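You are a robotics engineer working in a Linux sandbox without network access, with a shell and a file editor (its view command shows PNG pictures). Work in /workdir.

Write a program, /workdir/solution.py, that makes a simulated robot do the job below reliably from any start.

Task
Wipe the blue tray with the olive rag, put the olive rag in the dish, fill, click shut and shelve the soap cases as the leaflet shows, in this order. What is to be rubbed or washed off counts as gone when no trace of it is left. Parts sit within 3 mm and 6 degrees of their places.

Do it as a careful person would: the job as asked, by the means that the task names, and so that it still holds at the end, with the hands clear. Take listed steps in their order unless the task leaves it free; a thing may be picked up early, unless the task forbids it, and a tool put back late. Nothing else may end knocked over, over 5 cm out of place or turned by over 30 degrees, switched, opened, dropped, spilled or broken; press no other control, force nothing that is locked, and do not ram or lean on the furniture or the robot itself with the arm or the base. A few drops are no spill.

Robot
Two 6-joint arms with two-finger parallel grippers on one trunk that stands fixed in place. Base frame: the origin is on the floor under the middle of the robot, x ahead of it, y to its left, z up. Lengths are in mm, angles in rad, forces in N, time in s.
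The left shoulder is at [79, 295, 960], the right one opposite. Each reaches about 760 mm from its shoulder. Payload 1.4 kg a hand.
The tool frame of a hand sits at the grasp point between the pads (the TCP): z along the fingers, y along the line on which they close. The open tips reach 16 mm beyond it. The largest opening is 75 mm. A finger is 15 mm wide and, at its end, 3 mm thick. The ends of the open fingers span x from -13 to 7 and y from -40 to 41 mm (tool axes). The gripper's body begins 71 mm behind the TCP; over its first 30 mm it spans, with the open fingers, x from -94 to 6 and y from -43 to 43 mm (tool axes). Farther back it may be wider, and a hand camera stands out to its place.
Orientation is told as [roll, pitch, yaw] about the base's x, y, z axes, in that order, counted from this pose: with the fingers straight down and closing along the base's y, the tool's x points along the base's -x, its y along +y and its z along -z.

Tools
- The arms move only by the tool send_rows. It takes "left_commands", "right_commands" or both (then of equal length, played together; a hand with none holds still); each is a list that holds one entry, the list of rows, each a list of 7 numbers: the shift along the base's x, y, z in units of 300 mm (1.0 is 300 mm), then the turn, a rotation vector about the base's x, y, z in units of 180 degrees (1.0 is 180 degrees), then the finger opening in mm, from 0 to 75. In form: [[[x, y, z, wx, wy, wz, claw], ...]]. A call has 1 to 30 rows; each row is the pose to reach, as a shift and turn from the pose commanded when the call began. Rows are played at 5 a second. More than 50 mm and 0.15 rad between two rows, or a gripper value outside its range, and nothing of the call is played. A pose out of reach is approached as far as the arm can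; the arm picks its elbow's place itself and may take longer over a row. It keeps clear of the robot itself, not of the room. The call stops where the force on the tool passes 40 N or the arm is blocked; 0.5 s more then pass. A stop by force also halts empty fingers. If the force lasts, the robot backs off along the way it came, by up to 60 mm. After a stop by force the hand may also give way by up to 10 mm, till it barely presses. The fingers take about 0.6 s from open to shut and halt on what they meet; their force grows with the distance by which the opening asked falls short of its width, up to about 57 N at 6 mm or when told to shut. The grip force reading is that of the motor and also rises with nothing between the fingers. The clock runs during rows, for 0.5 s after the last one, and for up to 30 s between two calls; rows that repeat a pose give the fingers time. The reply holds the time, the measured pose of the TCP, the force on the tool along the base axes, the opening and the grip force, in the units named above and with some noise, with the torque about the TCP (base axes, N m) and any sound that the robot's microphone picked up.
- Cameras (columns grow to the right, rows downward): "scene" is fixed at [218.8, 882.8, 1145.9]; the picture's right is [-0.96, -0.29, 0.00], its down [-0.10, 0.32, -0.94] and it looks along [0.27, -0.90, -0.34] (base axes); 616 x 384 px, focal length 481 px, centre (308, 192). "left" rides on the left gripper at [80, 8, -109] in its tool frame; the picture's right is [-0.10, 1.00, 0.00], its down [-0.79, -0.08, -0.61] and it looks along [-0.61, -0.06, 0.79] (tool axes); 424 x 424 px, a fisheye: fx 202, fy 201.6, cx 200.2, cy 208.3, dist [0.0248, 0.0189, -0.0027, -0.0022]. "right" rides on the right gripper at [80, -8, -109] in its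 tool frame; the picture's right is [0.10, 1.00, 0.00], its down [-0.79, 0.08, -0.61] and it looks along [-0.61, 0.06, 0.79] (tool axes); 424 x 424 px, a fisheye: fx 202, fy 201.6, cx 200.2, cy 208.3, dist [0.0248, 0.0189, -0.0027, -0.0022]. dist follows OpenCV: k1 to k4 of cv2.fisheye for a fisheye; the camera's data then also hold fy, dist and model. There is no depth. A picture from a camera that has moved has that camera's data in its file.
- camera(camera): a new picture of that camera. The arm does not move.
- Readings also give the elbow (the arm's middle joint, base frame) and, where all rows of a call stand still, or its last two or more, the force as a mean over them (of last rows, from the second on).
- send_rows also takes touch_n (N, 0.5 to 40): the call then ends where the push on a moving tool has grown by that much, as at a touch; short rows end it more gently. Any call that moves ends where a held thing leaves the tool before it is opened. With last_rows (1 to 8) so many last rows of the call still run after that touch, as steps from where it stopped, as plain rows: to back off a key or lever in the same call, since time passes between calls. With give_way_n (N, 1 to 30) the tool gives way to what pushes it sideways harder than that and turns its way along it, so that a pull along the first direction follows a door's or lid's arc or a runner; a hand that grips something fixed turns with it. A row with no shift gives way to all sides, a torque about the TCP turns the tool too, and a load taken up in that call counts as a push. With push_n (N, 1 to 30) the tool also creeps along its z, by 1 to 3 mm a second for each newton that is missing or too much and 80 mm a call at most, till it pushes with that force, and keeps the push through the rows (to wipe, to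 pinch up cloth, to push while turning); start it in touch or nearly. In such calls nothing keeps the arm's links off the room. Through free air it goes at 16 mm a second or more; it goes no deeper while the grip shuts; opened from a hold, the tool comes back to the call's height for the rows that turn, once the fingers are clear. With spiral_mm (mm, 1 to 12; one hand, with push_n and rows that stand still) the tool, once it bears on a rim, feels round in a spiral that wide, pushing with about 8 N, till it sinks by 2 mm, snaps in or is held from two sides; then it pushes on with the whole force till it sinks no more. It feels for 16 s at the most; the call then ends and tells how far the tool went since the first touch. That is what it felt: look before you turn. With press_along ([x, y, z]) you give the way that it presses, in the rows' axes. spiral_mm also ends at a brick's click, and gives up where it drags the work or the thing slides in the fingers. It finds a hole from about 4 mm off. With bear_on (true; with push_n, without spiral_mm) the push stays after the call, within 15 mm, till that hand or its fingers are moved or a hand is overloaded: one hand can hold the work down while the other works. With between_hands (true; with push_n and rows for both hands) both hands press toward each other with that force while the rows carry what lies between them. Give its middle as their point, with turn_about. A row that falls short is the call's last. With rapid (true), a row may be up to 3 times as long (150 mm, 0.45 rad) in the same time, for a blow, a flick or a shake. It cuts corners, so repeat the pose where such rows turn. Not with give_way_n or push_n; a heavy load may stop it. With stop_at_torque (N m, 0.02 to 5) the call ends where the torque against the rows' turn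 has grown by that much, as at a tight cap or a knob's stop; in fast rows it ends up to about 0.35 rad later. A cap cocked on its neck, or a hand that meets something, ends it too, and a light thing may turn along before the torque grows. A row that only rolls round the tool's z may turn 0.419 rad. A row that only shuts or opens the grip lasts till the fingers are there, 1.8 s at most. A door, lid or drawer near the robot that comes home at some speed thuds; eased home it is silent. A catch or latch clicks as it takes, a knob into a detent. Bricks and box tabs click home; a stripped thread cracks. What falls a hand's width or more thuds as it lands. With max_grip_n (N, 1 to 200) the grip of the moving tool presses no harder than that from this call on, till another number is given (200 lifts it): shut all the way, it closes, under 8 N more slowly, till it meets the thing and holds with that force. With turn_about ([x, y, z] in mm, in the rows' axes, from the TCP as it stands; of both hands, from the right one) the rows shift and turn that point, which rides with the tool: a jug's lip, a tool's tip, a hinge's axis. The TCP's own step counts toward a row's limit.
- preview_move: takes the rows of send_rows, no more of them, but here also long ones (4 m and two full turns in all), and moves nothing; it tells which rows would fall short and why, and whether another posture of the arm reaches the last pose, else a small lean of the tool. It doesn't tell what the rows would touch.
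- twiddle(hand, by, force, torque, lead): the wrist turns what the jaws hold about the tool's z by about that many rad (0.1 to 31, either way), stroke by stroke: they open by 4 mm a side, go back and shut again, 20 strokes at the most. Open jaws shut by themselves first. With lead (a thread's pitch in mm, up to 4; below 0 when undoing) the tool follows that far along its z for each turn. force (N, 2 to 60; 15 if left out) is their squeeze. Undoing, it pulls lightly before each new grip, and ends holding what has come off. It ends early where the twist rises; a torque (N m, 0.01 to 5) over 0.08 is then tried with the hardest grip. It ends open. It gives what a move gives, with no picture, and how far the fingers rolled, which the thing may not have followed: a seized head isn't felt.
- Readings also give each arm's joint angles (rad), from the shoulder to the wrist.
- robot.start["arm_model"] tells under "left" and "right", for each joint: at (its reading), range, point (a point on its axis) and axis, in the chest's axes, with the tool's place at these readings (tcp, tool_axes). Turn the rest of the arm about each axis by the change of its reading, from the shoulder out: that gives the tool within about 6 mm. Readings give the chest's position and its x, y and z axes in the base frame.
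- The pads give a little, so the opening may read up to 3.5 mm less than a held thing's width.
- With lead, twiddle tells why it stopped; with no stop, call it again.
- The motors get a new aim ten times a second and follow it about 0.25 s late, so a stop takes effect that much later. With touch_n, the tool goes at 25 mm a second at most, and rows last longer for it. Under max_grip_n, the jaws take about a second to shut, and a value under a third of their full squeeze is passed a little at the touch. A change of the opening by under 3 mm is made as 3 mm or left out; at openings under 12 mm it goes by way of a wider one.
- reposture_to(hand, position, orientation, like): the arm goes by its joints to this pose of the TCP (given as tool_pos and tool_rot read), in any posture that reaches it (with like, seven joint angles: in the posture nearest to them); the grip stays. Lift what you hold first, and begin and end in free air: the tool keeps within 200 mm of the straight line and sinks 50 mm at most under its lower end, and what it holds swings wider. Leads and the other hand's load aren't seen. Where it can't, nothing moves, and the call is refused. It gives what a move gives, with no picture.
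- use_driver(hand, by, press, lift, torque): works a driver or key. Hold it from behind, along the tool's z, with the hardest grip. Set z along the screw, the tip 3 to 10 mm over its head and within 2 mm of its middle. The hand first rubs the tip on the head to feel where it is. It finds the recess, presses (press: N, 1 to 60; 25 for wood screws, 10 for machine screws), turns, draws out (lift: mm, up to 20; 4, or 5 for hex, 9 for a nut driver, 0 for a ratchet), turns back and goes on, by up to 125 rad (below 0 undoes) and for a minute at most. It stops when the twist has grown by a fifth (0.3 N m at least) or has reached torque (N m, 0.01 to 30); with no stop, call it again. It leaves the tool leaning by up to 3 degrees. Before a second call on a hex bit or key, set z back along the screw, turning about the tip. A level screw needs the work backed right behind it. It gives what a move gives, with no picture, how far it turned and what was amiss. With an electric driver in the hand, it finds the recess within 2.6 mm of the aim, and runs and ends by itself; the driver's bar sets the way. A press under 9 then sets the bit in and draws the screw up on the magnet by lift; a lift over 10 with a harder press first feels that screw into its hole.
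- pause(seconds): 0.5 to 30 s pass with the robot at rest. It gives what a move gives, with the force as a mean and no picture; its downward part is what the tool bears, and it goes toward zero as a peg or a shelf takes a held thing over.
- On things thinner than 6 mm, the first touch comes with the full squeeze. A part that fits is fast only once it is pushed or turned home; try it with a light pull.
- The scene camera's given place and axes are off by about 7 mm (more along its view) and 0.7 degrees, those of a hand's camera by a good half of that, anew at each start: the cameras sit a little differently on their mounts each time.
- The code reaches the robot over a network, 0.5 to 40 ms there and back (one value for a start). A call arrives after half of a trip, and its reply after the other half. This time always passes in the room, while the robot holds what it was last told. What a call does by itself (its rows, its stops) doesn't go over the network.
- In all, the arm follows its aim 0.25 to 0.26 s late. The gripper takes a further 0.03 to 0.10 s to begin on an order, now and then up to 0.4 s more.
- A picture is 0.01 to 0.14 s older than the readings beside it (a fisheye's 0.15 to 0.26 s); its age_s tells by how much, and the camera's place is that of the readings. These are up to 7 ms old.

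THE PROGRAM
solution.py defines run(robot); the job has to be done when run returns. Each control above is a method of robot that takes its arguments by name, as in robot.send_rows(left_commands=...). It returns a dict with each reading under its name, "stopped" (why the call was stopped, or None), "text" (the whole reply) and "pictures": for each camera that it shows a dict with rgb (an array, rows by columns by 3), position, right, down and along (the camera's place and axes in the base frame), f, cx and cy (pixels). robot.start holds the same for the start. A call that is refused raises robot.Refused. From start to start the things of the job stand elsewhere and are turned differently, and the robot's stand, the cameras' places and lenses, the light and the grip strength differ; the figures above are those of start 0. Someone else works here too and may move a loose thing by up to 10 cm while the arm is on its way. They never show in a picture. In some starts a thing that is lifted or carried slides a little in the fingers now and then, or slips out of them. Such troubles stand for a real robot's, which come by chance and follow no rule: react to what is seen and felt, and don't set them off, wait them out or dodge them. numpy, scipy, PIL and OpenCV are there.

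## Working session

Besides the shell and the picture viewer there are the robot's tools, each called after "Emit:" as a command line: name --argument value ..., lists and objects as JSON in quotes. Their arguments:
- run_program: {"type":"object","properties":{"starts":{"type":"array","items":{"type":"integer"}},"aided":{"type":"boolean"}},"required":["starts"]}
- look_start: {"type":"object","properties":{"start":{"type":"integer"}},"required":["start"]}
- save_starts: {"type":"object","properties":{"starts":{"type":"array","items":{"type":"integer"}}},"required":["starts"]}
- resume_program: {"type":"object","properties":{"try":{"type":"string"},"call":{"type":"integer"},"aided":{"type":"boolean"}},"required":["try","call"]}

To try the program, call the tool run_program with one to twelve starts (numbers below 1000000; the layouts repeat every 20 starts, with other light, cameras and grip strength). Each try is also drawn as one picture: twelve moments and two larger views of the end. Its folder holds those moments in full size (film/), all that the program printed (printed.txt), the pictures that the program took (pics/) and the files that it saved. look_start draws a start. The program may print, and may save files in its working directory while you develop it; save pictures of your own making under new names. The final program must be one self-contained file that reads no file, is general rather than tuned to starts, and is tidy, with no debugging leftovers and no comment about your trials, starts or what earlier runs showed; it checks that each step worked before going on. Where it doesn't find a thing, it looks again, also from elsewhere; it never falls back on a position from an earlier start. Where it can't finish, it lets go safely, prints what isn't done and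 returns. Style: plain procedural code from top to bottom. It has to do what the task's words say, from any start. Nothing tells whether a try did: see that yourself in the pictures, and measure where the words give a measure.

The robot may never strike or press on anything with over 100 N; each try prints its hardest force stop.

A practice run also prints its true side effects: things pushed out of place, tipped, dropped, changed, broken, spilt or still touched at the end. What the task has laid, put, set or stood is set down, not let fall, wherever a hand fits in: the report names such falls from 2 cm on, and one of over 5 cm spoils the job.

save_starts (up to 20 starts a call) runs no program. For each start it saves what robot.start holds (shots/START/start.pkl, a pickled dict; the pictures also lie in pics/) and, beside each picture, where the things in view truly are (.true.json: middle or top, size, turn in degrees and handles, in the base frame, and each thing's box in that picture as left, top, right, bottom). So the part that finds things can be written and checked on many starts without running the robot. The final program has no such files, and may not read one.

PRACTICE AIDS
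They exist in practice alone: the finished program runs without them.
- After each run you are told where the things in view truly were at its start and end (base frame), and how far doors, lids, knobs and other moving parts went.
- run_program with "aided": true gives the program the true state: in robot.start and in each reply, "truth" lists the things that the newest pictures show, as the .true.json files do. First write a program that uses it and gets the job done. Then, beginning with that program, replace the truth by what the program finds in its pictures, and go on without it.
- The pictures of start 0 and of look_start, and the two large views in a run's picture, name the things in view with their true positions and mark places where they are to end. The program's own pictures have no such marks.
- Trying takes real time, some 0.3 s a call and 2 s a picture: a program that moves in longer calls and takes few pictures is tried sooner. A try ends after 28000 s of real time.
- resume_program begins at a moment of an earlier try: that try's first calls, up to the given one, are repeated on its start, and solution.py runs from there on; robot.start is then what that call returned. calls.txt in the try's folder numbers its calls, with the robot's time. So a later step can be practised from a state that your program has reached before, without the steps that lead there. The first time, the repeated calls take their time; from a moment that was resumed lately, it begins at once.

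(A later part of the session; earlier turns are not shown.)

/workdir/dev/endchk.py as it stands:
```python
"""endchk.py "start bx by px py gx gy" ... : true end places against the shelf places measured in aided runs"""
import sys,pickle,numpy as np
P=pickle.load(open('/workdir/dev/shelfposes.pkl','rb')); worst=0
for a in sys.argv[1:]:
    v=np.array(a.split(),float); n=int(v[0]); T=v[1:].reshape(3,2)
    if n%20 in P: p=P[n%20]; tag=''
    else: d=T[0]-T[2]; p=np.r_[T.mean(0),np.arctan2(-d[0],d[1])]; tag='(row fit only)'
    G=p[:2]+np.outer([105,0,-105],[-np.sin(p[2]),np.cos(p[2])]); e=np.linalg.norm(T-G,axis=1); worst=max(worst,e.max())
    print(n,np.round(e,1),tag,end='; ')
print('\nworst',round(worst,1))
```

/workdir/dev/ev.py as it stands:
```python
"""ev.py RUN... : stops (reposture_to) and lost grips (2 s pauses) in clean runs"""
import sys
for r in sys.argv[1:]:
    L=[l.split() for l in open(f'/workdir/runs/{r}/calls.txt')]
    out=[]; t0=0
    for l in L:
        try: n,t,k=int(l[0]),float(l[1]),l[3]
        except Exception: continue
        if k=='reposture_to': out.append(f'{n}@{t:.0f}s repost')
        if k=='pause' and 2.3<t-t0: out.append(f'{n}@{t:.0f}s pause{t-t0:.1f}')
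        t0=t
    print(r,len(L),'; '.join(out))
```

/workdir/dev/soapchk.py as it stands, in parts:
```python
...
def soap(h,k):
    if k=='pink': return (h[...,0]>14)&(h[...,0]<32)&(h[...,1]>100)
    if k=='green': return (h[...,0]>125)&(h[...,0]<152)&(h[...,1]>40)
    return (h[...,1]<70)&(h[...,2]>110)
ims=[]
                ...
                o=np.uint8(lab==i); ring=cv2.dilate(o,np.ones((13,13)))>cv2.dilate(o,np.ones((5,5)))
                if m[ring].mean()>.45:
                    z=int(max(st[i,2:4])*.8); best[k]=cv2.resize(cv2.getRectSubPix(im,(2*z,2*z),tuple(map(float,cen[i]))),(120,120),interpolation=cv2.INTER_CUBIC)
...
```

Emit:
run_program --starts '[48120,73541,150262,260983,391404,472825,533246,614667,705088,826509,917930,998351]'

```text
start 48120: the program ran to its end; ended at 880 s after 750 calls; force stops 0; side effects: none; picture: runs/030_start48120/film.png
truly, at the start (base frame, mm): olive rag middle [446.0, 371.0, 745.0], its own corners [[513.0, 446.0, 742.0], [503.0, 298.0, 745.0], [470.0, 293.0, 741.0], [499.0, 435.0, 756.0]], 54% lying open; blue tray middle [434.0, 10.0, 748.0], turned -113.0 degrees; dish top [653.0, 313.0, 744.0], turned -111.0 degrees; white guest soap middle [545.0, -314.0, 750.0], turned -77.0 degrees; pink tray middle [492.0, 117.0, 748.0], turned -125.0 degrees; yellow guest soap middle [555.0, -438.0, 750.0], turned -80.0 degrees; green tray middle [474.0, 217.0, 748.0], turned -81.0 degrees; purple guest soap middle [633.0, -234.0, 750.0], turned -68.0 degrees; patterned lid middle [405.0, -124.0, 752.0], turned -85.0 degrees; patterned lid middle [435.0, -215.0, 752.0], turned -98.0 degrees; patterned lid middle [417.0, -332.0, 752.0], turned -58.0 degrees
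truly, at the end (base frame, mm): olive rag middle [656.0, 307.0, 751.0], its own corners [[738.0, 361.0, 746.0], [703.0, 233.0, 749.0], [673.0, 234.0, 746.0], [722.0, 354.0, 754.0]], 52% lying open; blue tray middle [605.0, 100.0, 784.0], turned -91.0 degrees; dish top [653.0, 313.0, 744.0], turned -111.0 degrees; pink tray middle [605.0, -3.0, 784.0], turned -90.0 degrees; green tray middle [603.0, -110.0, 784.0], turned -90.0 degrees; patterned lid middle [605.0, 100.0, 798.0], turned -90.0 degrees; patterned lid middle [605.0, -3.0, 798.0], turned -91.0 degrees; patterned lid middle [603.0, -110.0, 798.0], turned -90.0 degrees; enamel dish middle [653.0, 313.0, 754.0], turned -111.0 degrees
The job is done.

start 73541: the program ran to its end; ended at 932 s after 787 calls; force stops 0; side effects: none; picture: runs/030_start73541/film.png
truly, at the start (base frame, mm): olive rag middle [423.0, 409.0, 745.0], its own corners [[487.0, 488.0, 742.0], [485.0, 340.0, 745.0], [452.0, 333.0, 741.0], [473.0, 476.0, 756.0]], 54% lying open; blue tray middle [454.0, 15.0, 748.0], turned -78.0 degrees; dish top [633.0, 404.0, 744.0], turned -101.0 degrees; white guest soap middle [558.0, -254.0, 750.0], turned -71.0 degrees; pink tray middle [460.0, 157.0, 748.0], turned -95.0 degrees; yellow guest soap middle [634.0, -328.0, 750.0], turned -116.0 degrees; green tray middle [399.0, 266.0, 748.0], turned -93.0 degrees; purple guest soap middle [678.0, -238.0, 750.0], turned -55.0 degrees; patterned lid middle [452.0, -78.0, 752.0], turned -79.0 degrees; patterned lid middle [411.0, -198.0, 752.0], turned -100.0 degrees; patterned lid middle [483.0, -358.0, 752.0], turned -99.0 degrees
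truly, at the end (base frame, mm): olive rag middle [633.0, 400.0, 752.0], its own corners [[705.0, 465.0, 746.0], [690.0, 335.0, 749.0], [655.0, 329.0, 745.0], [692.0, 453.0, 755.0]], 49% lying open; blue tray middle [596.0, 148.0, 784.0], turned -86.0 degrees; dish top [633.0, 404.0, 744.0], turned -101.0 degrees; pink tray middle [603.0, 43.0, 784.0], turned -87.0 degrees; green tray middle [606.0, -61.0, 784.0], turned -87.0 degrees; patterned lid middle [596.0, 148.0, 798.0], turned -87.0 degrees; patterned lid middle [603.0, 43.0, 798.0], turned -87.0 degrees; patterned lid middle [606.0, -61.0, 798.0], turned -87.0 degrees; enamel dish middle [633.0, 404.0, 754.0], turned -101.0 degrees
The job is done.

start 150262: the program ran to its end; ended at 1089 s after 984 calls; force stops 0; side effects: none; picture: runs/030_start150262/film.png
truly, at the start (base frame, mm): olive rag middle [440.0, 357.0, 745.0], its own corners [[508.0, 432.0, 742.0], [497.0, 285.0, 745.0], [464.0, 280.0, 741.0], [493.0, 422.0, 756.0]], 54% lying open; blue tray middle [415.0, -54.0, 748.0], turned -85.0 degrees; dish top [642.0, 324.0, 744.0], turned -75.0 degrees; white guest soap middle [512.0, -326.0, 750.0], turned -62.0 degrees; pink tray middle [432.0, 107.0, 748.0], turned -103.0 degrees; yellow guest soap middle [603.0, -386.0, 750.0], turned -119.0 degrees; green tray middle [394.0, 195.0, 748.0], turned -94.0 degrees; purple guest soap middle [712.0, -242.0, 750.0], turned -111.0 degrees; patterned lid middle [536.0, -226.0, 752.0], turned -107.0 degrees; patterned lid middle [412.0, -191.0, 752.0], turned -102.0 degrees; patterned lid middle [401.0, -355.0, 752.0], turned -110.0 degrees; enamel dish middle [642.0, 324.0, 754.0], turned -75.0 degrees
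truly, at the end (base frame, mm): olive rag middle [640.0, 330.0, 754.0], its own corners [[711.0, 381.0, 769.0], [695.0, 301.0, 748.0], [653.0, 250.0, 745.0], [701.0, 372.0, 763.0]], 45% lying open; blue tray middle [598.0, 88.0, 784.0], turned -90.0 degrees; dish top [642.0, 324.0, 744.0], turned -75.0 degrees; pink tray middle [597.0, -17.0, 784.0], turned -90.0 degrees; green tray middle [597.0, -122.0, 784.0], turned -90.0 degrees; patterned lid middle [597.0, -122.0, 798.0], turned -90.0 degrees; patterned lid middle [598.0, 88.0, 798.0], turned -90.0 degrees; patterned lid middle [597.0, -17.0, 798.0], turned -90.0 degrees; enamel dish middle [642.0, 324.0, 754.0], turned -75.0 degrees
The job is done.

start 260983: the program ran to its end; ended at 757 s after 640 calls; force stops 0; side effects: none; picture: runs/030_start260983/film.png
truly, at the start (base frame, mm): olive rag middle [372.0, 436.0, 745.0], its own corners [[430.0, 518.0, 742.0], [437.0, 370.0, 745.0], [405.0, 362.0, 741.0], [417.0, 506.0, 756.0]], 54% lying open; blue tray middle [394.0, 49.0, 748.0], turned -100.0 degrees; dish top [635.0, 442.0, 744.0], turned -79.0 degrees; white guest soap middle [650.0, -244.0, 750.0], turned -103.0 degrees; pink tray middle [427.0, 161.0, 748.0], turned -86.0 degrees; yellow guest soap middle [537.0, -211.0, 750.0], turned -95.0 degrees; green tray middle [435.0, 313.0, 748.0], turned -66.0 degrees; purple guest soap middle [649.0, -124.0, 750.0], turned -82.0 degrees; patterned lid middle [419.0, -46.0, 752.0], turned -85.0 degrees; patterned lid middle [399.0, -150.0, 752.0], turned -60.0 degrees; patterned lid middle [415.0, -247.0, 752.0], turned -81.0 degrees
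truly, at the end (base frame, mm): olive rag middle [639.0, 455.0, 754.0], its own corners [[703.0, 514.0, 762.0], [702.0, 444.0, 753.0], [661.0, 378.0, 745.0], [697.0, 501.0, 761.0]], 46% lying open; blue tray middle [562.0, 186.0, 784.0], turned -84.0 degrees; dish top [635.0, 442.0, 744.0], turned -79.0 degrees; pink tray middle [572.0, 83.0, 784.0], turned -84.0 degrees; green tray middle [584.0, -23.0, 784.0], turned -83.0 degrees; patterned lid middle [562.0, 186.0, 798.0], turned -84.0 degrees; patterned lid middle [572.0, 83.0, 798.0], turned -83.0 degrees; patterned lid middle [584.0, -23.0, 798.0], turned 97.0 degrees; enamel dish middle [635.0, 442.0, 754.0], turned -79.0 degrees
The job is done.

start 391404: the program ran to its end; ended at 817 s after 711 calls; force stops 0; side effects: none; picture: runs/030_start391404/film.png
truly, at the start (base frame, mm): olive rag middle [398.0, 425.0, 745.0], its own corners [[455.0, 508.0, 742.0], [463.0, 360.0, 745.0], [431.0, 351.0, 741.0], [443.0, 496.0, 756.0]], 54% lying open; blue tray middle [459.0, 44.0, 748.0], turned -107.0 degrees; dish top [638.0, 438.0, 744.0], turned -78.0 degrees; white guest soap middle [647.0, -280.0, 750.0], turned -53.0 degrees; pink tray middle [462.0, 163.0, 748.0], turned -93.0 degrees; yellow guest soap middle [475.0, -342.0, 750.0], turned -103.0 degrees; green tray middle [387.0, 310.0, 748.0], turned -78.0 degrees; purple guest soap middle [558.0, -207.0, 750.0], turned -51.0 degrees; patterned lid middle [424.0, -86.0, 752.0], turned -62.0 degrees; patterned lid middle [427.0, -182.0, 752.0], turned -82.0 degrees; patterned lid middle [430.0, -266.0, 752.0], turned -93.0 degrees; enamel dish middle [638.0, 438.0, 754.0], turned -78.0 degrees
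truly, at the end (base frame, mm): olive rag middle [620.0, 434.0, 750.0], its own corners [[677.0, 517.0, 746.0], [690.0, 378.0, 749.0], [657.0, 367.0, 745.0], [666.0, 502.0, 755.0]], 53% lying open; blue tray middle [589.0, 177.0, 784.0], turned -84.0 degrees; dish top [638.0, 438.0, 744.0], turned -78.0 degrees; pink tray middle [600.0, 72.0, 784.0], turned -83.0 degrees; green tray middle [612.0, -31.0, 784.0], turned -82.0 degrees; patterned lid middle [589.0, 177.0, 798.0], turned -83.0 degrees; patterned lid middle [600.0, 72.0, 798.0], turned -83.0 degrees; patterned lid middle [612.0, -31.0, 798.0], turned -83.0 degrees; enamel dish middle [638.0, 438.0, 754.0], turned -78.0 degrees
The job is done.

start 472825: the program ran to its end; ended at 959 s after 838 calls; force stops 0; side effects: none; picture: runs/030_start472825/film.png
truly, at the start (base frame, mm): olive rag middle [471.0, 307.0, 745.0], its own corners [[546.0, 374.0, 742.0], [521.0, 228.0, 745.0], [487.0, 227.0, 741.0], [531.0, 365.0, 756.0]], 54% lying open; blue tray middle [468.0, -78.0, 748.0], turned -127.0 degrees; dish top [689.0, 274.0, 744.0], turned -109.0 degrees; white guest soap middle [509.0, -308.0, 750.0], turned -93.0 degrees; pink tray middle [474.0, 30.0, 748.0], turned -87.0 degrees; yellow guest soap middle [582.0, -417.0, 750.0], turned -119.0 degrees; green tray middle [429.0, 175.0, 748.0], turned -69.0 degrees; purple guest soap middle [677.0, -375.0, 750.0], turned -67.0 degrees; patterned lid middle [394.0, -182.0, 752.0], turned -116.0 degrees; patterned lid middle [483.0, -399.0, 752.0], turned -91.0 degrees; patterned lid middle [474.0, -480.0, 752.0], turned -98.0 degrees
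truly, at the end (base frame, mm): olive rag middle [688.0, 270.0, 752.0], its own corners [[762.0, 332.0, 746.0], [748.0, 212.0, 749.0], [709.0, 201.0, 752.0], [743.0, 321.0, 762.0]], 50% lying open; blue tray middle [600.0, 23.0, 784.0], turned -97.0 degrees; dish top [689.0, 274.0, 744.0], turned -109.0 degrees; pink tray middle [589.0, -83.0, 784.0], turned -96.0 degrees; green tray middle [576.0, -187.0, 784.0], turned -96.0 degrees; patterned lid middle [600.0, 23.0, 798.0], turned -96.0 degrees; patterned lid middle [589.0, -83.0, 798.0], turned -96.0 degrees; patterned lid middle [576.0, -187.0, 798.0], turned -96.0 degrees
The job is done.

start 533246: the program ran to its end; ended at 856 s after 738 calls; force stops 0; side effects: none; picture: runs/030_start533246/film.png
truly, at the start (base frame, mm): olive rag middle [482.0, 317.0, 745.0], its own corners [[556.0, 386.0, 742.0], [533.0, 240.0, 745.0], [499.0, 238.0, 741.0], [541.0, 376.0, 756.0]], 54% lying open; blue tray middle [472.0, -85.0, 748.0], turned -65.0 degrees; dish top [643.0, 232.0, 744.0], turned -89.0 degrees; white guest soap middle [598.0, -428.0, 750.0], turned -98.0 degrees; pink tray middle [444.0, 50.0, 748.0], turned -72.0 degrees; yellow guest soap middle [490.0, -389.0, 750.0], turned -140.0 degrees; green tray middle [451.0, 187.0, 748.0], turned -80.0 degrees; purple guest soap middle [673.0, -324.0, 750.0], turned -81.0 degrees; patterned lid middle [460.0, -188.0, 752.0], turned -74.0 degrees; patterned lid middle [427.0, -283.0, 752.0], turned -93.0 degrees; patterned lid middle [372.0, -376.0, 752.0], turned -86.0 degrees; enamel dish middle [643.0, 232.0, 754.0], turned -89.0 degrees
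truly, at the end (base frame, mm): olive rag middle [641.0, 229.0, 751.0], its own corners [[723.0, 279.0, 754.0], [685.0, 153.0, 749.0], [652.0, 155.0, 751.0], [705.0, 274.0, 757.0]], 51% lying open; blue tray middle [617.0, 35.0, 784.0], turned 85.0 degrees; dish top [643.0, 232.0, 744.0], turned -89.0 degrees; pink tray middle [605.0, -71.0, 784.0], turned -95.0 degrees; green tray middle [594.0, -175.0, 784.0], turned -95.0 degrees; patterned lid middle [617.0, 35.0, 798.0], turned 85.0 degrees; patterned lid middle [605.0, -71.0, 798.0], turned -95.0 degrees; patterned lid middle [594.0, -175.0, 798.0], turned -95.0 degrees; enamel dish middle [643.0, 232.0, 754.0], turned -89.0 degrees
The job is done.

start 614667: the program ran to its end; ended at 899 s after 743 calls; force stops 0; side effects: none; picture: runs/030_start614667/film.png
truly, at the start (base frame, mm): olive rag middle [437.0, 338.0, 745.0], its own corners [[507.0, 410.0, 742.0], [491.0, 263.0, 745.0], [458.0, 260.0, 741.0], [492.0, 400.0, 756.0]], 54% lying open; blue tray middle [406.0, -32.0, 748.0], turned -46.0 degrees; dish top [611.0, 286.0, 744.0], turned -100.0 degrees; white guest soap middle [499.0, -278.0, 750.0], turned -102.0 degrees; pink tray middle [491.0, 92.0, 748.0], turned -88.0 degrees; yellow guest soap middle [528.0, -452.0, 750.0], turned -86.0 degrees; green tray middle [403.0, 211.0, 748.0], turned -95.0 degrees; purple guest soap middle [681.0, -257.0, 750.0], turned -112.0 degrees; patterned lid middle [394.0, -171.0, 752.0], turned -79.0 degrees; patterned lid middle [386.0, -260.0, 752.0], turned -91.0 degrees; patterned lid middle [365.0, -362.0, 752.0], turned -85.0 degrees; enamel dish middle [611.0, 286.0, 754.0], turned -100.0 degrees
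truly, at the end (base frame, mm): olive rag middle [613.0, 279.0, 752.0], its own corners [[696.0, 319.0, 747.0], [661.0, 211.0, 749.0], [632.0, 210.0, 748.0], [676.0, 322.0, 762.0]], 48% lying open; blue tray middle [584.0, 62.0, 784.0], turned 87.0 degrees; dish top [611.0, 286.0, 744.0], turned -100.0 degrees; pink tray middle [580.0, -42.0, 784.0], turned -92.0 degrees; green tray middle [573.0, -148.0, 784.0], turned -92.0 degrees; patterned lid middle [584.0, 62.0, 798.0], turned 87.0 degrees; patterned lid middle [580.0, -42.0, 798.0], turned -92.0 degrees; patterned lid middle [573.0, -148.0, 798.0], turned -92.0 degrees; enamel dish middle [611.0, 286.0, 754.0], turned -100.0 degrees
The job is done.

start 705088: the program ran to its end; ended at 780 s after 672 calls; force stops 0; side effects: none; picture: runs/030_start705088/film.png
truly, at the start (base frame, mm): olive rag middle [425.0, 389.0, 745.0], its own corners [[488.0, 467.0, 742.0], [485.0, 319.0, 745.0], [453.0, 312.0, 741.0], [475.0, 455.0, 756.0]], 54% lying open; blue tray middle [452.0, 34.0, 748.0], turned -87.0 degrees; dish top [655.0, 377.0, 744.0], turned -116.0 degrees; white guest soap middle [543.0, -240.0, 750.0], turned -83.0 degrees; pink tray middle [393.0, 115.0, 748.0], turned -72.0 degrees; yellow guest soap middle [505.0, -384.0, 750.0], turned -94.0 degrees; green tray middle [471.0, 252.0, 748.0], turned -121.0 degrees; purple guest soap middle [679.0, -258.0, 750.0], turned -86.0 degrees; patterned lid middle [393.0, -58.0, 752.0], turned -82.0 degrees; patterned lid middle [419.0, -159.0, 752.0], turned -103.0 degrees; patterned lid middle [409.0, -269.0, 752.0], turned -102.0 degrees; enamel dish middle [655.0, 377.0, 754.0], turned -116.0 degrees
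truly, at the end (base frame, mm): olive rag middle [659.0, 370.0, 752.0], its own corners [[735.0, 430.0, 746.0], [711.0, 307.0, 757.0], [681.0, 299.0, 748.0], [716.0, 424.0, 757.0]], 48% lying open; blue tray middle [596.0, 127.0, 784.0], turned -88.0 degrees; dish top [655.0, 377.0, 744.0], turned -116.0 degrees; pink tray middle [601.0, 22.0, 784.0], turned -88.0 degrees; green tray middle [605.0, -82.0, 784.0], turned -87.0 degrees; patterned lid middle [596.0, 127.0, 798.0], turned -87.0 degrees; patterned lid middle [601.0, 22.0, 798.0], turned -88.0 degrees; patterned lid middle [605.0, -82.0, 798.0], turned -87.0 degrees; enamel dish middle [655.0, 377.0, 754.0], turned -116.0 degrees
The job is done.

start 826509: the program ran to its end; ended at 901 s after 794 calls; force stops 0; side effects: none; picture: runs/030_start826509/film.png
truly, at the start (base frame, mm): olive rag middle [429.0, 370.0, 745.0], its own corners [[499.0, 443.0, 742.0], [485.0, 296.0, 745.0], [452.0, 292.0, 741.0], [484.0, 433.0, 756.0]], 54% lying open; blue tray middle [408.0, -45.0, 748.0], turned -81.0 degrees; dish top [603.0, 334.0, 744.0], turned -93.0 degrees; white guest soap middle [495.0, -240.0, 750.0], turned -99.0 degrees; pink tray middle [365.0, 121.0, 748.0], turned -100.0 degrees; yellow guest soap middle [503.0, -433.0, 750.0], turned -107.0 degrees; green tray middle [390.0, 226.0, 748.0], turned -118.0 degrees; purple guest soap middle [689.0, -239.0, 750.0], turned -69.0 degrees; patterned lid middle [438.0, -146.0, 752.0], turned -88.0 degrees; patterned lid middle [366.0, -238.0, 752.0], turned -102.0 degrees; patterned lid middle [350.0, -355.0, 752.0], turned -97.0 degrees; enamel dish middle [603.0, 334.0, 754.0], turned -93.0 degrees
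truly, at the end (base frame, mm): olive rag middle [603.0, 333.0, 752.0], its own corners [[681.0, 390.0, 746.0], [655.0, 265.0, 749.0], [619.0, 262.0, 745.0], [666.0, 380.0, 754.0]], 49% lying open; blue tray middle [580.0, 97.0, 784.0], turned -92.0 degrees; dish top [603.0, 334.0, 744.0], turned -93.0 degrees; pink tray middle [577.0, -9.0, 784.0], turned -92.0 degrees; green tray middle [575.0, -114.0, 784.0], turned -92.0 degrees; patterned lid middle [580.0, 97.0, 798.0], turned -92.0 degrees; patterned lid middle [577.0, -9.0, 798.0], turned -92.0 degrees; patterned lid middle [575.0, -114.0, 798.0], turned -91.0 degrees; enamel dish middle [603.0, 334.0, 754.0], turned -93.0 degrees
The job is done.

start 917930: the program ran to its end; ended at 955 s after 814 calls; force stops 0; side effects: none; picture: runs/030_start917930/film.png
truly, at the start (base frame, mm): olive rag middle [397.0, 415.0, 745.0], its own corners [[458.0, 495.0, 742.0], [460.0, 347.0, 745.0], [427.0, 339.0, 741.0], [445.0, 483.0, 756.0]], 54% lying open; blue tray middle [412.0, 59.0, 748.0], turned -79.0 degrees; dish top [603.0, 418.0, 744.0], turned -62.0 degrees; white guest soap middle [646.0, -296.0, 750.0], turned -81.0 degrees; pink tray middle [429.0, 160.0, 748.0], turned -98.0 degrees; yellow guest soap middle [508.0, -371.0, 750.0], turned -78.0 degrees; green tray middle [406.0, 251.0, 748.0], turned -84.0 degrees; purple guest soap middle [644.0, -201.0, 750.0], turned -83.0 degrees; patterned lid middle [424.0, -79.0, 752.0], turned -80.0 degrees; patterned lid middle [482.0, -165.0, 752.0], turned -90.0 degrees; patterned lid middle [486.0, -254.0, 752.0], turned -82.0 degrees
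truly, at the end (base frame, mm): olive rag middle [604.0, 413.0, 754.0], its own corners [[663.0, 477.0, 765.0], [651.0, 363.0, 770.0], [633.0, 345.0, 759.0], [659.0, 468.0, 759.0]], 46% lying open; blue tray middle [576.0, 158.0, 784.0], turned -86.0 degrees; dish top [603.0, 418.0, 744.0], turned -62.0 degrees; pink tray middle [583.0, 54.0, 784.0], turned -86.0 degrees; green tray middle [590.0, -52.0, 784.0], turned -86.0 degrees; patterned lid middle [576.0, 158.0, 798.0], turned -86.0 degrees; patterned lid middle [583.0, 54.0, 798.0], turned -86.0 degrees; patterned lid middle [590.0, -52.0, 798.0], turned -86.0 degrees; enamel dish middle [603.0, 418.0, 754.0], turned -62.0 degrees
The job is done.

start 998351: the program ran to its end; ended at 886 s after 794 calls; force stops 0; side effects: none; picture: runs/030_start998351/film.png
truly, at the start (base frame, mm): olive rag middle [466.0, 374.0, 745.0], its own corners [[536.0, 447.0, 742.0], [521.0, 299.0, 745.0], [488.0, 296.0, 741.0], [521.0, 436.0, 756.0]], 54% lying open; blue tray middle [469.0, 32.0, 748.0], turned -98.0 degrees; dish top [656.0, 344.0, 744.0], turned -105.0 degrees; white guest soap middle [605.0, -340.0, 750.0], turned -74.0 degrees; pink tray middle [424.0, 138.0, 748.0], turned -94.0 degrees; yellow guest soap middle [522.0, -406.0, 750.0], turned -90.0 degrees; green tray middle [417.0, 234.0, 748.0], turned -62.0 degrees; purple guest soap middle [605.0, -268.0, 750.0], turned -93.0 degrees; patterned lid middle [404.0, -132.0, 752.0], turned -99.0 degrees; patterned lid middle [385.0, -220.0, 752.0], turned -88.0 degrees; patterned lid middle [494.0, -228.0, 752.0], turned -102.0 degrees
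truly, at the end (base frame, mm): olive rag middle [655.0, 340.0, 752.0], its own corners [[734.0, 393.0, 745.0], [712.0, 277.0, 749.0], [679.0, 275.0, 745.0], [714.0, 392.0, 758.0]], 50% lying open; blue tray middle [617.0, 100.0, 784.0], turned -92.0 degrees; dish top [656.0, 344.0, 744.0], turned -105.0 degrees; pink tray middle [613.0, -4.0, 784.0], turned -92.0 degrees; green tray middle [610.0, -111.0, 784.0], turned -91.0 degrees; patterned lid middle [617.0, 100.0, 798.0], turned -92.0 degrees; patterned lid middle [613.0, -4.0, 798.0], turned -91.0 degrees; patterned lid middle [610.0, -111.0, 798.0], turned -91.0 degrees; enamel dish middle [656.0, 344.0, 754.0], turned -105.0 degrees
The job is done.
```

Emit:
run_program --starts '[31772,122453,204894,345615,456336,587057,668778,789499]'

```text
start 31772: the program ran to its end; ended at 787 s after 674 calls; force stops 0; side effects: none; picture: runs/031_start31772/film.png
truly, at the start (base frame, mm): olive rag middle [399.0, 406.0, 745.0], its own corners [[460.0, 486.0, 742.0], [462.0, 338.0, 745.0], [429.0, 330.0, 741.0], [447.0, 474.0, 756.0]], 54% lying open; blue tray middle [444.0, 20.0, 748.0], turned -56.0 degrees; dish top [594.0, 394.0, 744.0], turned -90.0 degrees; white guest soap middle [541.0, -236.0, 750.0], turned -85.0 degrees; pink tray middle [376.0, 124.0, 748.0], turned -67.0 degrees; yellow guest soap middle [606.0, -364.0, 750.0], turned -67.0 degrees; green tray middle [409.0, 282.0, 748.0], turned -90.0 degrees; purple guest soap middle [550.0, -155.0, 750.0], turned -58.0 degrees; patterned lid middle [456.0, -78.0, 752.0], turned -77.0 degrees; patterned lid middle [393.0, -199.0, 752.0], turned -80.0 degrees; patterned lid middle [430.0, -318.0, 752.0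], turned -71.0 degrees
truly, at the end (base frame, mm): olive rag middle [597.0, 390.0, 753.0], its own corners [[672.0, 452.0, 746.0], [651.0, 324.0, 749.0], [612.0, 318.0, 745.0], [656.0, 440.0, 756.0]], 47% lying open; blue tray middle [578.0, 150.0, 784.0], turned -85.0 degrees; dish top [594.0, 394.0, 744.0], turned -90.0 degrees; pink tray middle [586.0, 45.0, 784.0], turned -86.0 degrees; green tray middle [594.0, -60.0, 784.0], turned -85.0 degrees; patterned lid middle [578.0, 150.0, 798.0], turned -85.0 degrees; patterned lid middle [586.0, 45.0, 798.0], turned -86.0 degrees; patterned lid middle [594.0, -60.0, 798.0], turned -86.0 degrees; enamel dish middle [594.0, 394.0, 754.0], turned -90.0 degrees
The job is done.

start 122453: the program ran to its end; ended at 869 s after 726 calls; force stops 0; side effects: none; picture: runs/031_start122453/film.png
truly, at the start (base frame, mm): olive rag middle [438.0, 380.0, 745.0], its own corners [[506.0, 455.0, 742.0], [495.0, 307.0, 745.0], [462.0, 303.0, 741.0], [492.0, 444.0, 756.0]], 54% lying open; blue tray middle [456.0, -32.0, 748.0], turned -80.0 degrees; dish top [684.0, 363.0, 744.0], turned -68.0 degrees; white guest soap middle [522.0, -288.0, 750.0], turned -72.0 degrees; pink tray middle [484.0, 80.0, 748.0], turned -68.0 degrees; yellow guest soap middle [509.0, -416.0, 750.0], turned -131.0 degrees; green tray middle [378.0, 188.0, 748.0], turned -84.0 degrees; purple guest soap middle [614.0, -189.0, 750.0], turned -110.0 degrees; patterned lid middle [426.0, -116.0, 752.0], turned -97.0 degrees; patterned lid middle [406.0, -231.0, 752.0], turned -95.0 degrees; patterned lid middle [400.0, -320.0, 752.0], turned -97.0 degrees; enamel dish middle [684.0, 363.0, 754.0], turned -68.0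 degrees
truly, at the end (base frame, mm): olive rag middle [686.0, 360.0, 752.0], its own corners [[753.0, 410.0, 767.0], [731.0, 289.0, 749.0], [705.0, 286.0, 745.0], [748.0, 406.0, 754.0]], 47% lying open; blue tray middle [595.0, 110.0, 784.0], turned -90.0 degrees; dish top [684.0, 363.0, 744.0], turned -68.0 degrees; pink tray middle [594.0, 5.0, 784.0], turned -90.0 degrees; green tray middle [591.0, -101.0, 784.0], turned -90.0 degrees; patterned lid middle [595.0, 110.0, 798.0], turned -91.0 degrees; patterned lid middle [594.0, 5.0, 798.0], turned -91.0 degrees; patterned lid middle [591.0, -101.0, 798.0], turned -91.0 degrees; enamel dish middle [684.0, 363.0, 754.0], turned -68.0 degrees
The job is done.

start 204894: the program ran to its end; ended at 1061 s after 929 calls; force stops 0; side effects: none; picture: runs/031_start204894/film.png
truly, at the start (base frame, mm): olive rag middle [455.0, 378.0, 745.0], its own corners [[522.0, 453.0, 742.0], [512.0, 306.0, 745.0], [479.0, 301.0, 741.0], [508.0, 443.0, 756.0]], 54% lying open; blue tray middle [439.0, -6.0, 748.0], turned -56.0 degrees; dish top [723.0, 347.0, 744.0], turned -91.0 degrees; white guest soap middle [549.0, -276.0, 750.0], turned -72.0 degrees; pink tray middle [468.0, 127.0, 748.0], turned -111.0 degrees; yellow guest soap middle [614.0, -367.0, 750.0], turned -102.0 degrees; green tray middle [533.0, 249.0, 748.0], turned -115.0 degrees; purple guest soap middle [641.0, -286.0, 750.0], turned -91.0 degrees; patterned lid middle [469.0, -141.0, 752.0], turned -96.0 degrees; patterned lid middle [403.0, -221.0, 752.0], turned -92.0 degrees; patterned lid middle [447.0, -370.0, 752.0], turned -122.0 degrees
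truly, at the end (base frame, mm): olive rag middle [730.0, 353.0, 753.0], its own corners [[805.0, 400.0, 763.0], [782.0, 289.0, 749.0], [742.0, 283.0, 745.0], [791.0, 400.0, 760.0]], 43% lying open; blue tray middle [612.0, 108.0, 784.0], turned -91.0 degrees; dish top [723.0, 347.0, 744.0], turned -91.0 degrees; pink tray middle [612.0, 4.0, 784.0], turned -90.0 degrees; green tray middle [610.0, -102.0, 784.0], turned 90.0 degrees; patterned lid middle [612.0, 108.0, 798.0], turned -90.0 degrees; patterned lid middle [612.0, 4.0, 798.0], turned -90.0 degrees; patterned lid middle [610.0, -102.0, 798.0], turned -90.0 degrees
The job is done.

start 345615: the program ran to its end; ended at 890 s after 753 calls; force stops 0; side effects: none; picture: runs/031_start345615/film.png
truly, at the start (base frame, mm): olive rag middle [449.0, 333.0, 745.0], its own corners [[519.0, 405.0, 742.0], [503.0, 258.0, 745.0], [470.0, 254.0, 741.0], [505.0, 395.0, 756.0]], 54% lying open; blue tray middle [435.0, -77.0, 748.0], turned -95.0 degrees; dish top [753.0, 245.0, 744.0], turned -77.0 degrees; white guest soap middle [526.0, -322.0, 750.0], turned -97.0 degrees; pink tray middle [466.0, 27.0, 748.0], turned -109.0 degrees; yellow guest soap middle [501.0, -435.0, 750.0], turned -85.0 degrees; green tray middle [489.0, 166.0, 748.0], turned -75.0 degrees; purple guest soap middle [615.0, -355.0, 750.0], turned -49.0 degrees; patterned lid middle [437.0, -165.0, 752.0], turned -81.0 degrees; patterned lid middle [419.0, -252.0, 752.0], turned -102.0 degrees; patterned lid middle [407.0, -345.0, 752.0], turned -107.0 degrees
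truly, at the end (base frame, mm): olive rag middle [758.0, 240.0, 753.0], its own corners [[829.0, 275.0, 773.0], [791.0, 162.0, 752.0], [763.0, 164.0, 745.0], [825.0, 275.0, 760.0]], 47% lying open; blue tray middle [597.0, 58.0, 784.0], turned -93.0 degrees; dish top [753.0, 245.0, 744.0], turned -77.0 degrees; pink tray middle [591.0, -48.0, 784.0], turned -92.0 degrees; green tray middle [586.0, -152.0, 784.0], turned -92.0 degrees; patterned lid middle [597.0, 58.0, 798.0], turned -93.0 degrees; patterned lid middle [591.0, -48.0, 798.0], turned -92.0 degrees; patterned lid middle [586.0, -152.0, 798.0], turned -92.0 degrees
The job is done.

start 456336: the program ran to its end; ended at 874 s after 771 calls; force stops 0; side effects: none; picture: runs/031_start456336/film.png
truly, at the start (base frame, mm): olive rag middle [453.0, 353.0, 745.0], its own corners [[522.0, 427.0, 742.0], [509.0, 279.0, 745.0], [476.0, 275.0, 741.0], [508.0, 416.0, 756.0]], 54% lying open; blue tray middle [477.0, -32.0, 748.0], turned -121.0 degrees; dish top [722.0, 252.0, 744.0], turned -62.0 degrees; white guest soap middle [597.0, -382.0, 750.0], turned -115.0 degrees; pink tray middle [409.0, 96.0, 748.0], turned -93.0 degrees; yellow guest soap middle [530.0, -276.0, 750.0], turned -136.0 degrees; green tray middle [432.0, 219.0, 748.0], turned -86.0 degrees; purple guest soap middle [675.0, -284.0, 750.0], turned -70.0 degrees; patterned lid middle [488.0, -127.0, 752.0], turned -92.0 degrees; patterned lid middle [386.0, -236.0, 752.0], turned -101.0 degrees; patterned lid middle [395.0, -352.0, 752.0], turned -130.0 degrees
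truly, at the end (base frame, mm): olive rag middle [729.0, 250.0, 752.0], its own corners [[788.0, 304.0, 776.0], [784.0, 196.0, 759.0], [758.0, 184.0, 750.0], [782.0, 302.0, 762.0]], 49% lying open; blue tray middle [606.0, 80.0, 784.0], turned -92.0 degrees; dish top [722.0, 252.0, 744.0], turned -62.0 degrees; pink tray middle [603.0, -25.0, 784.0], turned -92.0 degrees; green tray middle [600.0, -130.0, 784.0], turned 89.0 degrees; patterned lid middle [606.0, 80.0, 798.0], turned -92.0 degrees; patterned lid middle [603.0, -25.0, 798.0], turned -91.0 degrees; patterned lid middle [600.0, -130.0, 798.0], turned -91.0 degrees
The job is done.

start 587057: the program ran to its end; ended at 814 s after 702 calls; force stops 0; side effects: none; picture: runs/031_start587057/film.png
truly, at the start (base frame, mm): olive rag middle [422.0, 363.0, 745.0], its own corners [[488.0, 440.0, 742.0], [481.0, 292.0, 745.0], [449.0, 287.0, 741.0], [474.0, 429.0, 756.0]], 54% lying open; blue tray middle [490.0, -32.0, 748.0], turned -108.0 degrees; dish top [587.0, 314.0, 744.0], turned -95.0 degrees; white guest soap middle [533.0, -277.0, 750.0], turned -88.0 degrees; pink tray middle [374.0, 90.0, 748.0], turned -96.0 degrees; yellow guest soap middle [616.0, -387.0, 750.0], turned -86.0 degrees; green tray middle [378.0, 211.0, 748.0], turned -47.0 degrees; purple guest soap middle [680.0, -279.0, 750.0], turned -97.0 degrees; patterned lid middle [413.0, -127.0, 752.0], turned -95.0 degrees; patterned lid middle [417.0, -243.0, 752.0], turned -93.0 degrees; patterned lid middle [388.0, -345.0, 752.0], turned -95.0 degrees; enamel dish middle [587.0, 314.0, 754.0], turned -95.0 degrees
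truly, at the end (base frame, mm): olive rag middle [584.0, 311.0, 752.0], its own corners [[664.0, 363.0, 757.0], [631.0, 239.0, 749.0], [603.0, 241.0, 746.0], [650.0, 354.0, 762.0]], 50% lying open; blue tray middle [588.0, 98.0, 784.0], turned -89.0 degrees; dish top [587.0, 314.0, 744.0], turned -95.0 degrees; pink tray middle [590.0, -7.0, 784.0], turned -89.0 degrees; green tray middle [590.0, -112.0, 784.0], turned -89.0 degrees; patterned lid middle [588.0, 98.0, 798.0], turned -89.0 degrees; patterned lid middle [590.0, -7.0, 798.0], turned -88.0 degrees; patterned lid middle [590.0, -112.0, 798.0], turned -89.0 degrees; enamel dish middle [587.0, 314.0, 754.0], turned -95.0 degrees
The job is done.

start 668778: the program ran to its end; ended at 814 s after 704 calls; force stops 0; side effects: none; picture: runs/031_start668778/film.png
truly, at the start (base frame, mm): olive rag middle [469.0, 341.0, 745.0], its own corners [[539.0, 414.0, 742.0], [524.0, 267.0, 745.0], [491.0, 263.0, 741.0], [525.0, 404.0, 756.0]], 54% lying open; blue tray middle [427.0, -58.0, 748.0], turned -90.0 degrees; dish top [757.0, 292.0, 744.0], turned -97.0 degrees; white guest soap middle [606.0, -390.0, 750.0], turned -79.0 degrees; pink tray middle [413.0, 57.0, 748.0], turned -117.0 degrees; yellow guest soap middle [493.0, -459.0, 750.0], turned -104.0 degrees; green tray middle [495.0, 162.0, 748.0], turned -91.0 degrees; purple guest soap middle [630.0, -310.0, 750.0], turned -66.0 degrees; patterned lid middle [472.0, -144.0, 752.0], turned -102.0 degrees; patterned lid middle [436.0, -248.0, 752.0], turned -71.0 degrees; patterned lid middle [431.0, -380.0, 752.0], turned -92.0 degrees
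truly, at the end (base frame, mm): olive rag middle [762.0, 281.0, 753.0], its own corners [[836.0, 344.0, 746.0], [812.0, 216.0, 760.0], [777.0, 211.0, 749.0], [817.0, 336.0, 755.0]], 47% lying open; blue tray middle [618.0, 66.0, 784.0], turned -93.0 degrees; dish top [757.0, 292.0, 744.0], turned -97.0 degrees; pink tray middle [613.0, -38.0, 784.0], turned -92.0 degrees; green tray middle [610.0, -144.0, 784.0], turned -93.0 degrees; patterned lid middle [618.0, 66.0, 798.0], turned -92.0 degrees; patterned lid middle [613.0, -38.0, 798.0], turned -92.0 degrees; patterned lid middle [610.0, -144.0, 798.0], turned -92.0 degrees
The job is done.

start 789499: the program ran to its end; ended at 1007 s after 908 calls; force stops 0; side effects: none; picture: runs/031_start789499/film.png
truly, at the start (base frame, mm): olive rag middle [419.0, 381.0, 745.0], its own corners [[486.0, 457.0, 742.0], [476.0, 309.0, 745.0], [443.0, 304.0, 741.0], [472.0, 446.0, 756.0]], 54% lying open; blue tray middle [379.0, -17.0, 748.0], turned -74.0 degrees; dish top [586.0, 330.0, 744.0], turned -90.0 degrees; white guest soap middle [505.0, -255.0, 750.0], turned -52.0 degrees; pink tray middle [403.0, 137.0, 748.0], turned -79.0 degrees; yellow guest soap middle [512.0, -427.0, 750.0], turned -63.0 degrees; green tray middle [406.0, 247.0, 748.0], turned -63.0 degrees; purple guest soap middle [647.0, -212.0, 750.0], turned -83.0 degrees; patterned lid middle [428.0, -113.0, 752.0], turned -107.0 degrees; patterned lid middle [383.0, -207.0, 752.0], turned -91.0 degrees; patterned lid middle [360.0, -318.0, 752.0], turned -102.0 degrees; enamel dish middle [586.0, 330.0, 754.0], turned -90.0 degrees
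truly, at the end (base frame, mm): olive rag middle [582.0, 318.0, 754.0], its own corners [[649.0, 383.0, 746.0], [650.0, 287.0, 754.0], [619.0, 280.0, 750.0], [632.0, 373.0, 758.0]], 44% lying open; blue tray middle [579.0, 112.0, 784.0], turned -90.0 degrees; dish top [586.0, 330.0, 744.0], turned -90.0 degrees; pink tray middle [579.0, 7.0, 784.0], turned -90.0 degrees; green tray middle [577.0, -99.0, 784.0], turned -91.0 degrees; patterned lid middle [579.0, 112.0, 798.0], turned -90.0 degrees; patterned lid middle [579.0, 7.0, 798.0], turned -90.0 degrees; patterned lid middle [577.0, -99.0, 798.0], turned -90.0 degrees; enamel dish middle [586.0, 330.0, 754.0], turned -90.0 degrees
The job is done.
```

```bash
cd /workdir; python3 dev/endchk.py "48120 605 100 605 -3 603 -110" "73541 596 148 603 43 606 -61" "150262 598 88 597 -17 597 -122" "260983 562 186 572 83 584 -23" "391404 589 177 600 72 612 -31" "472825 600 23 589 -83 576 -187" "533246 617 35 605 -71 594 -175" "614667 584 62 580 -42 573 -148" "705088 596 127 601 22 605 -82" "826509 580 97 577 -9 575 -114" "917930 576 158 583 54 590 -52" "998351 617 100 613 -4 610 -111" "31772 578 150 586 45 594 -60" "122453 595 110 594 5 591 -101" "204894 612 108 612 4 610 -102" "345615 597 58 591 -48 586 -152" "456336 606 80 603 -25 600 -130" "587057 588 98 590 -7 590 -112" "668778 618 66 613 -38 610 -144" "789499 579 112 579 7 577 -99" | tail -1
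R=$(cd runs; ls -d 030_* 031_*); python3 dev/ev.py $R | cut -c1-260
cd dev; python3 wipechk.py $R; cp ../view/s.png ../view/a.png
sed -i 's/if m\[ring\].mean()>.45:/if m[ring].mean()>(.75 if k=="blue" else .45):/; s/(h\[...,2\]>110)/(h[...,2]>95)/' soapchk.py; python3 soapchk.py $R; echo ok
```

```text
worst 2.3
030_start150262 984 93@130s repost
030_start260983 640 
030_start391404 711 100@136s repost; 107@145s repost; 109@147s repost; 111@149s repost; 116@153s repost; 118@157s repost; 137@177s repost
030_start472825 838 
030_start48120 750 
030_start533246 738 
030_start614667 743 
030_start705088 672 
030_start73541 787 172@225s pause2.6
030_start826509 794 331@399s repost; 335@403s pause2.5
030_start917930 814 230@294s repost; 233@298s pause2.5
030_start998351 794 
031_start122453 726 
031_start204894 929 319@396s repost; 322@400s pause2.6
031_start31772 674 
031_start345615 753 
031_start456336 771 
031_start587057 702 
031_start668778 704 89@122s repost
031_start789499 908 
ok
```

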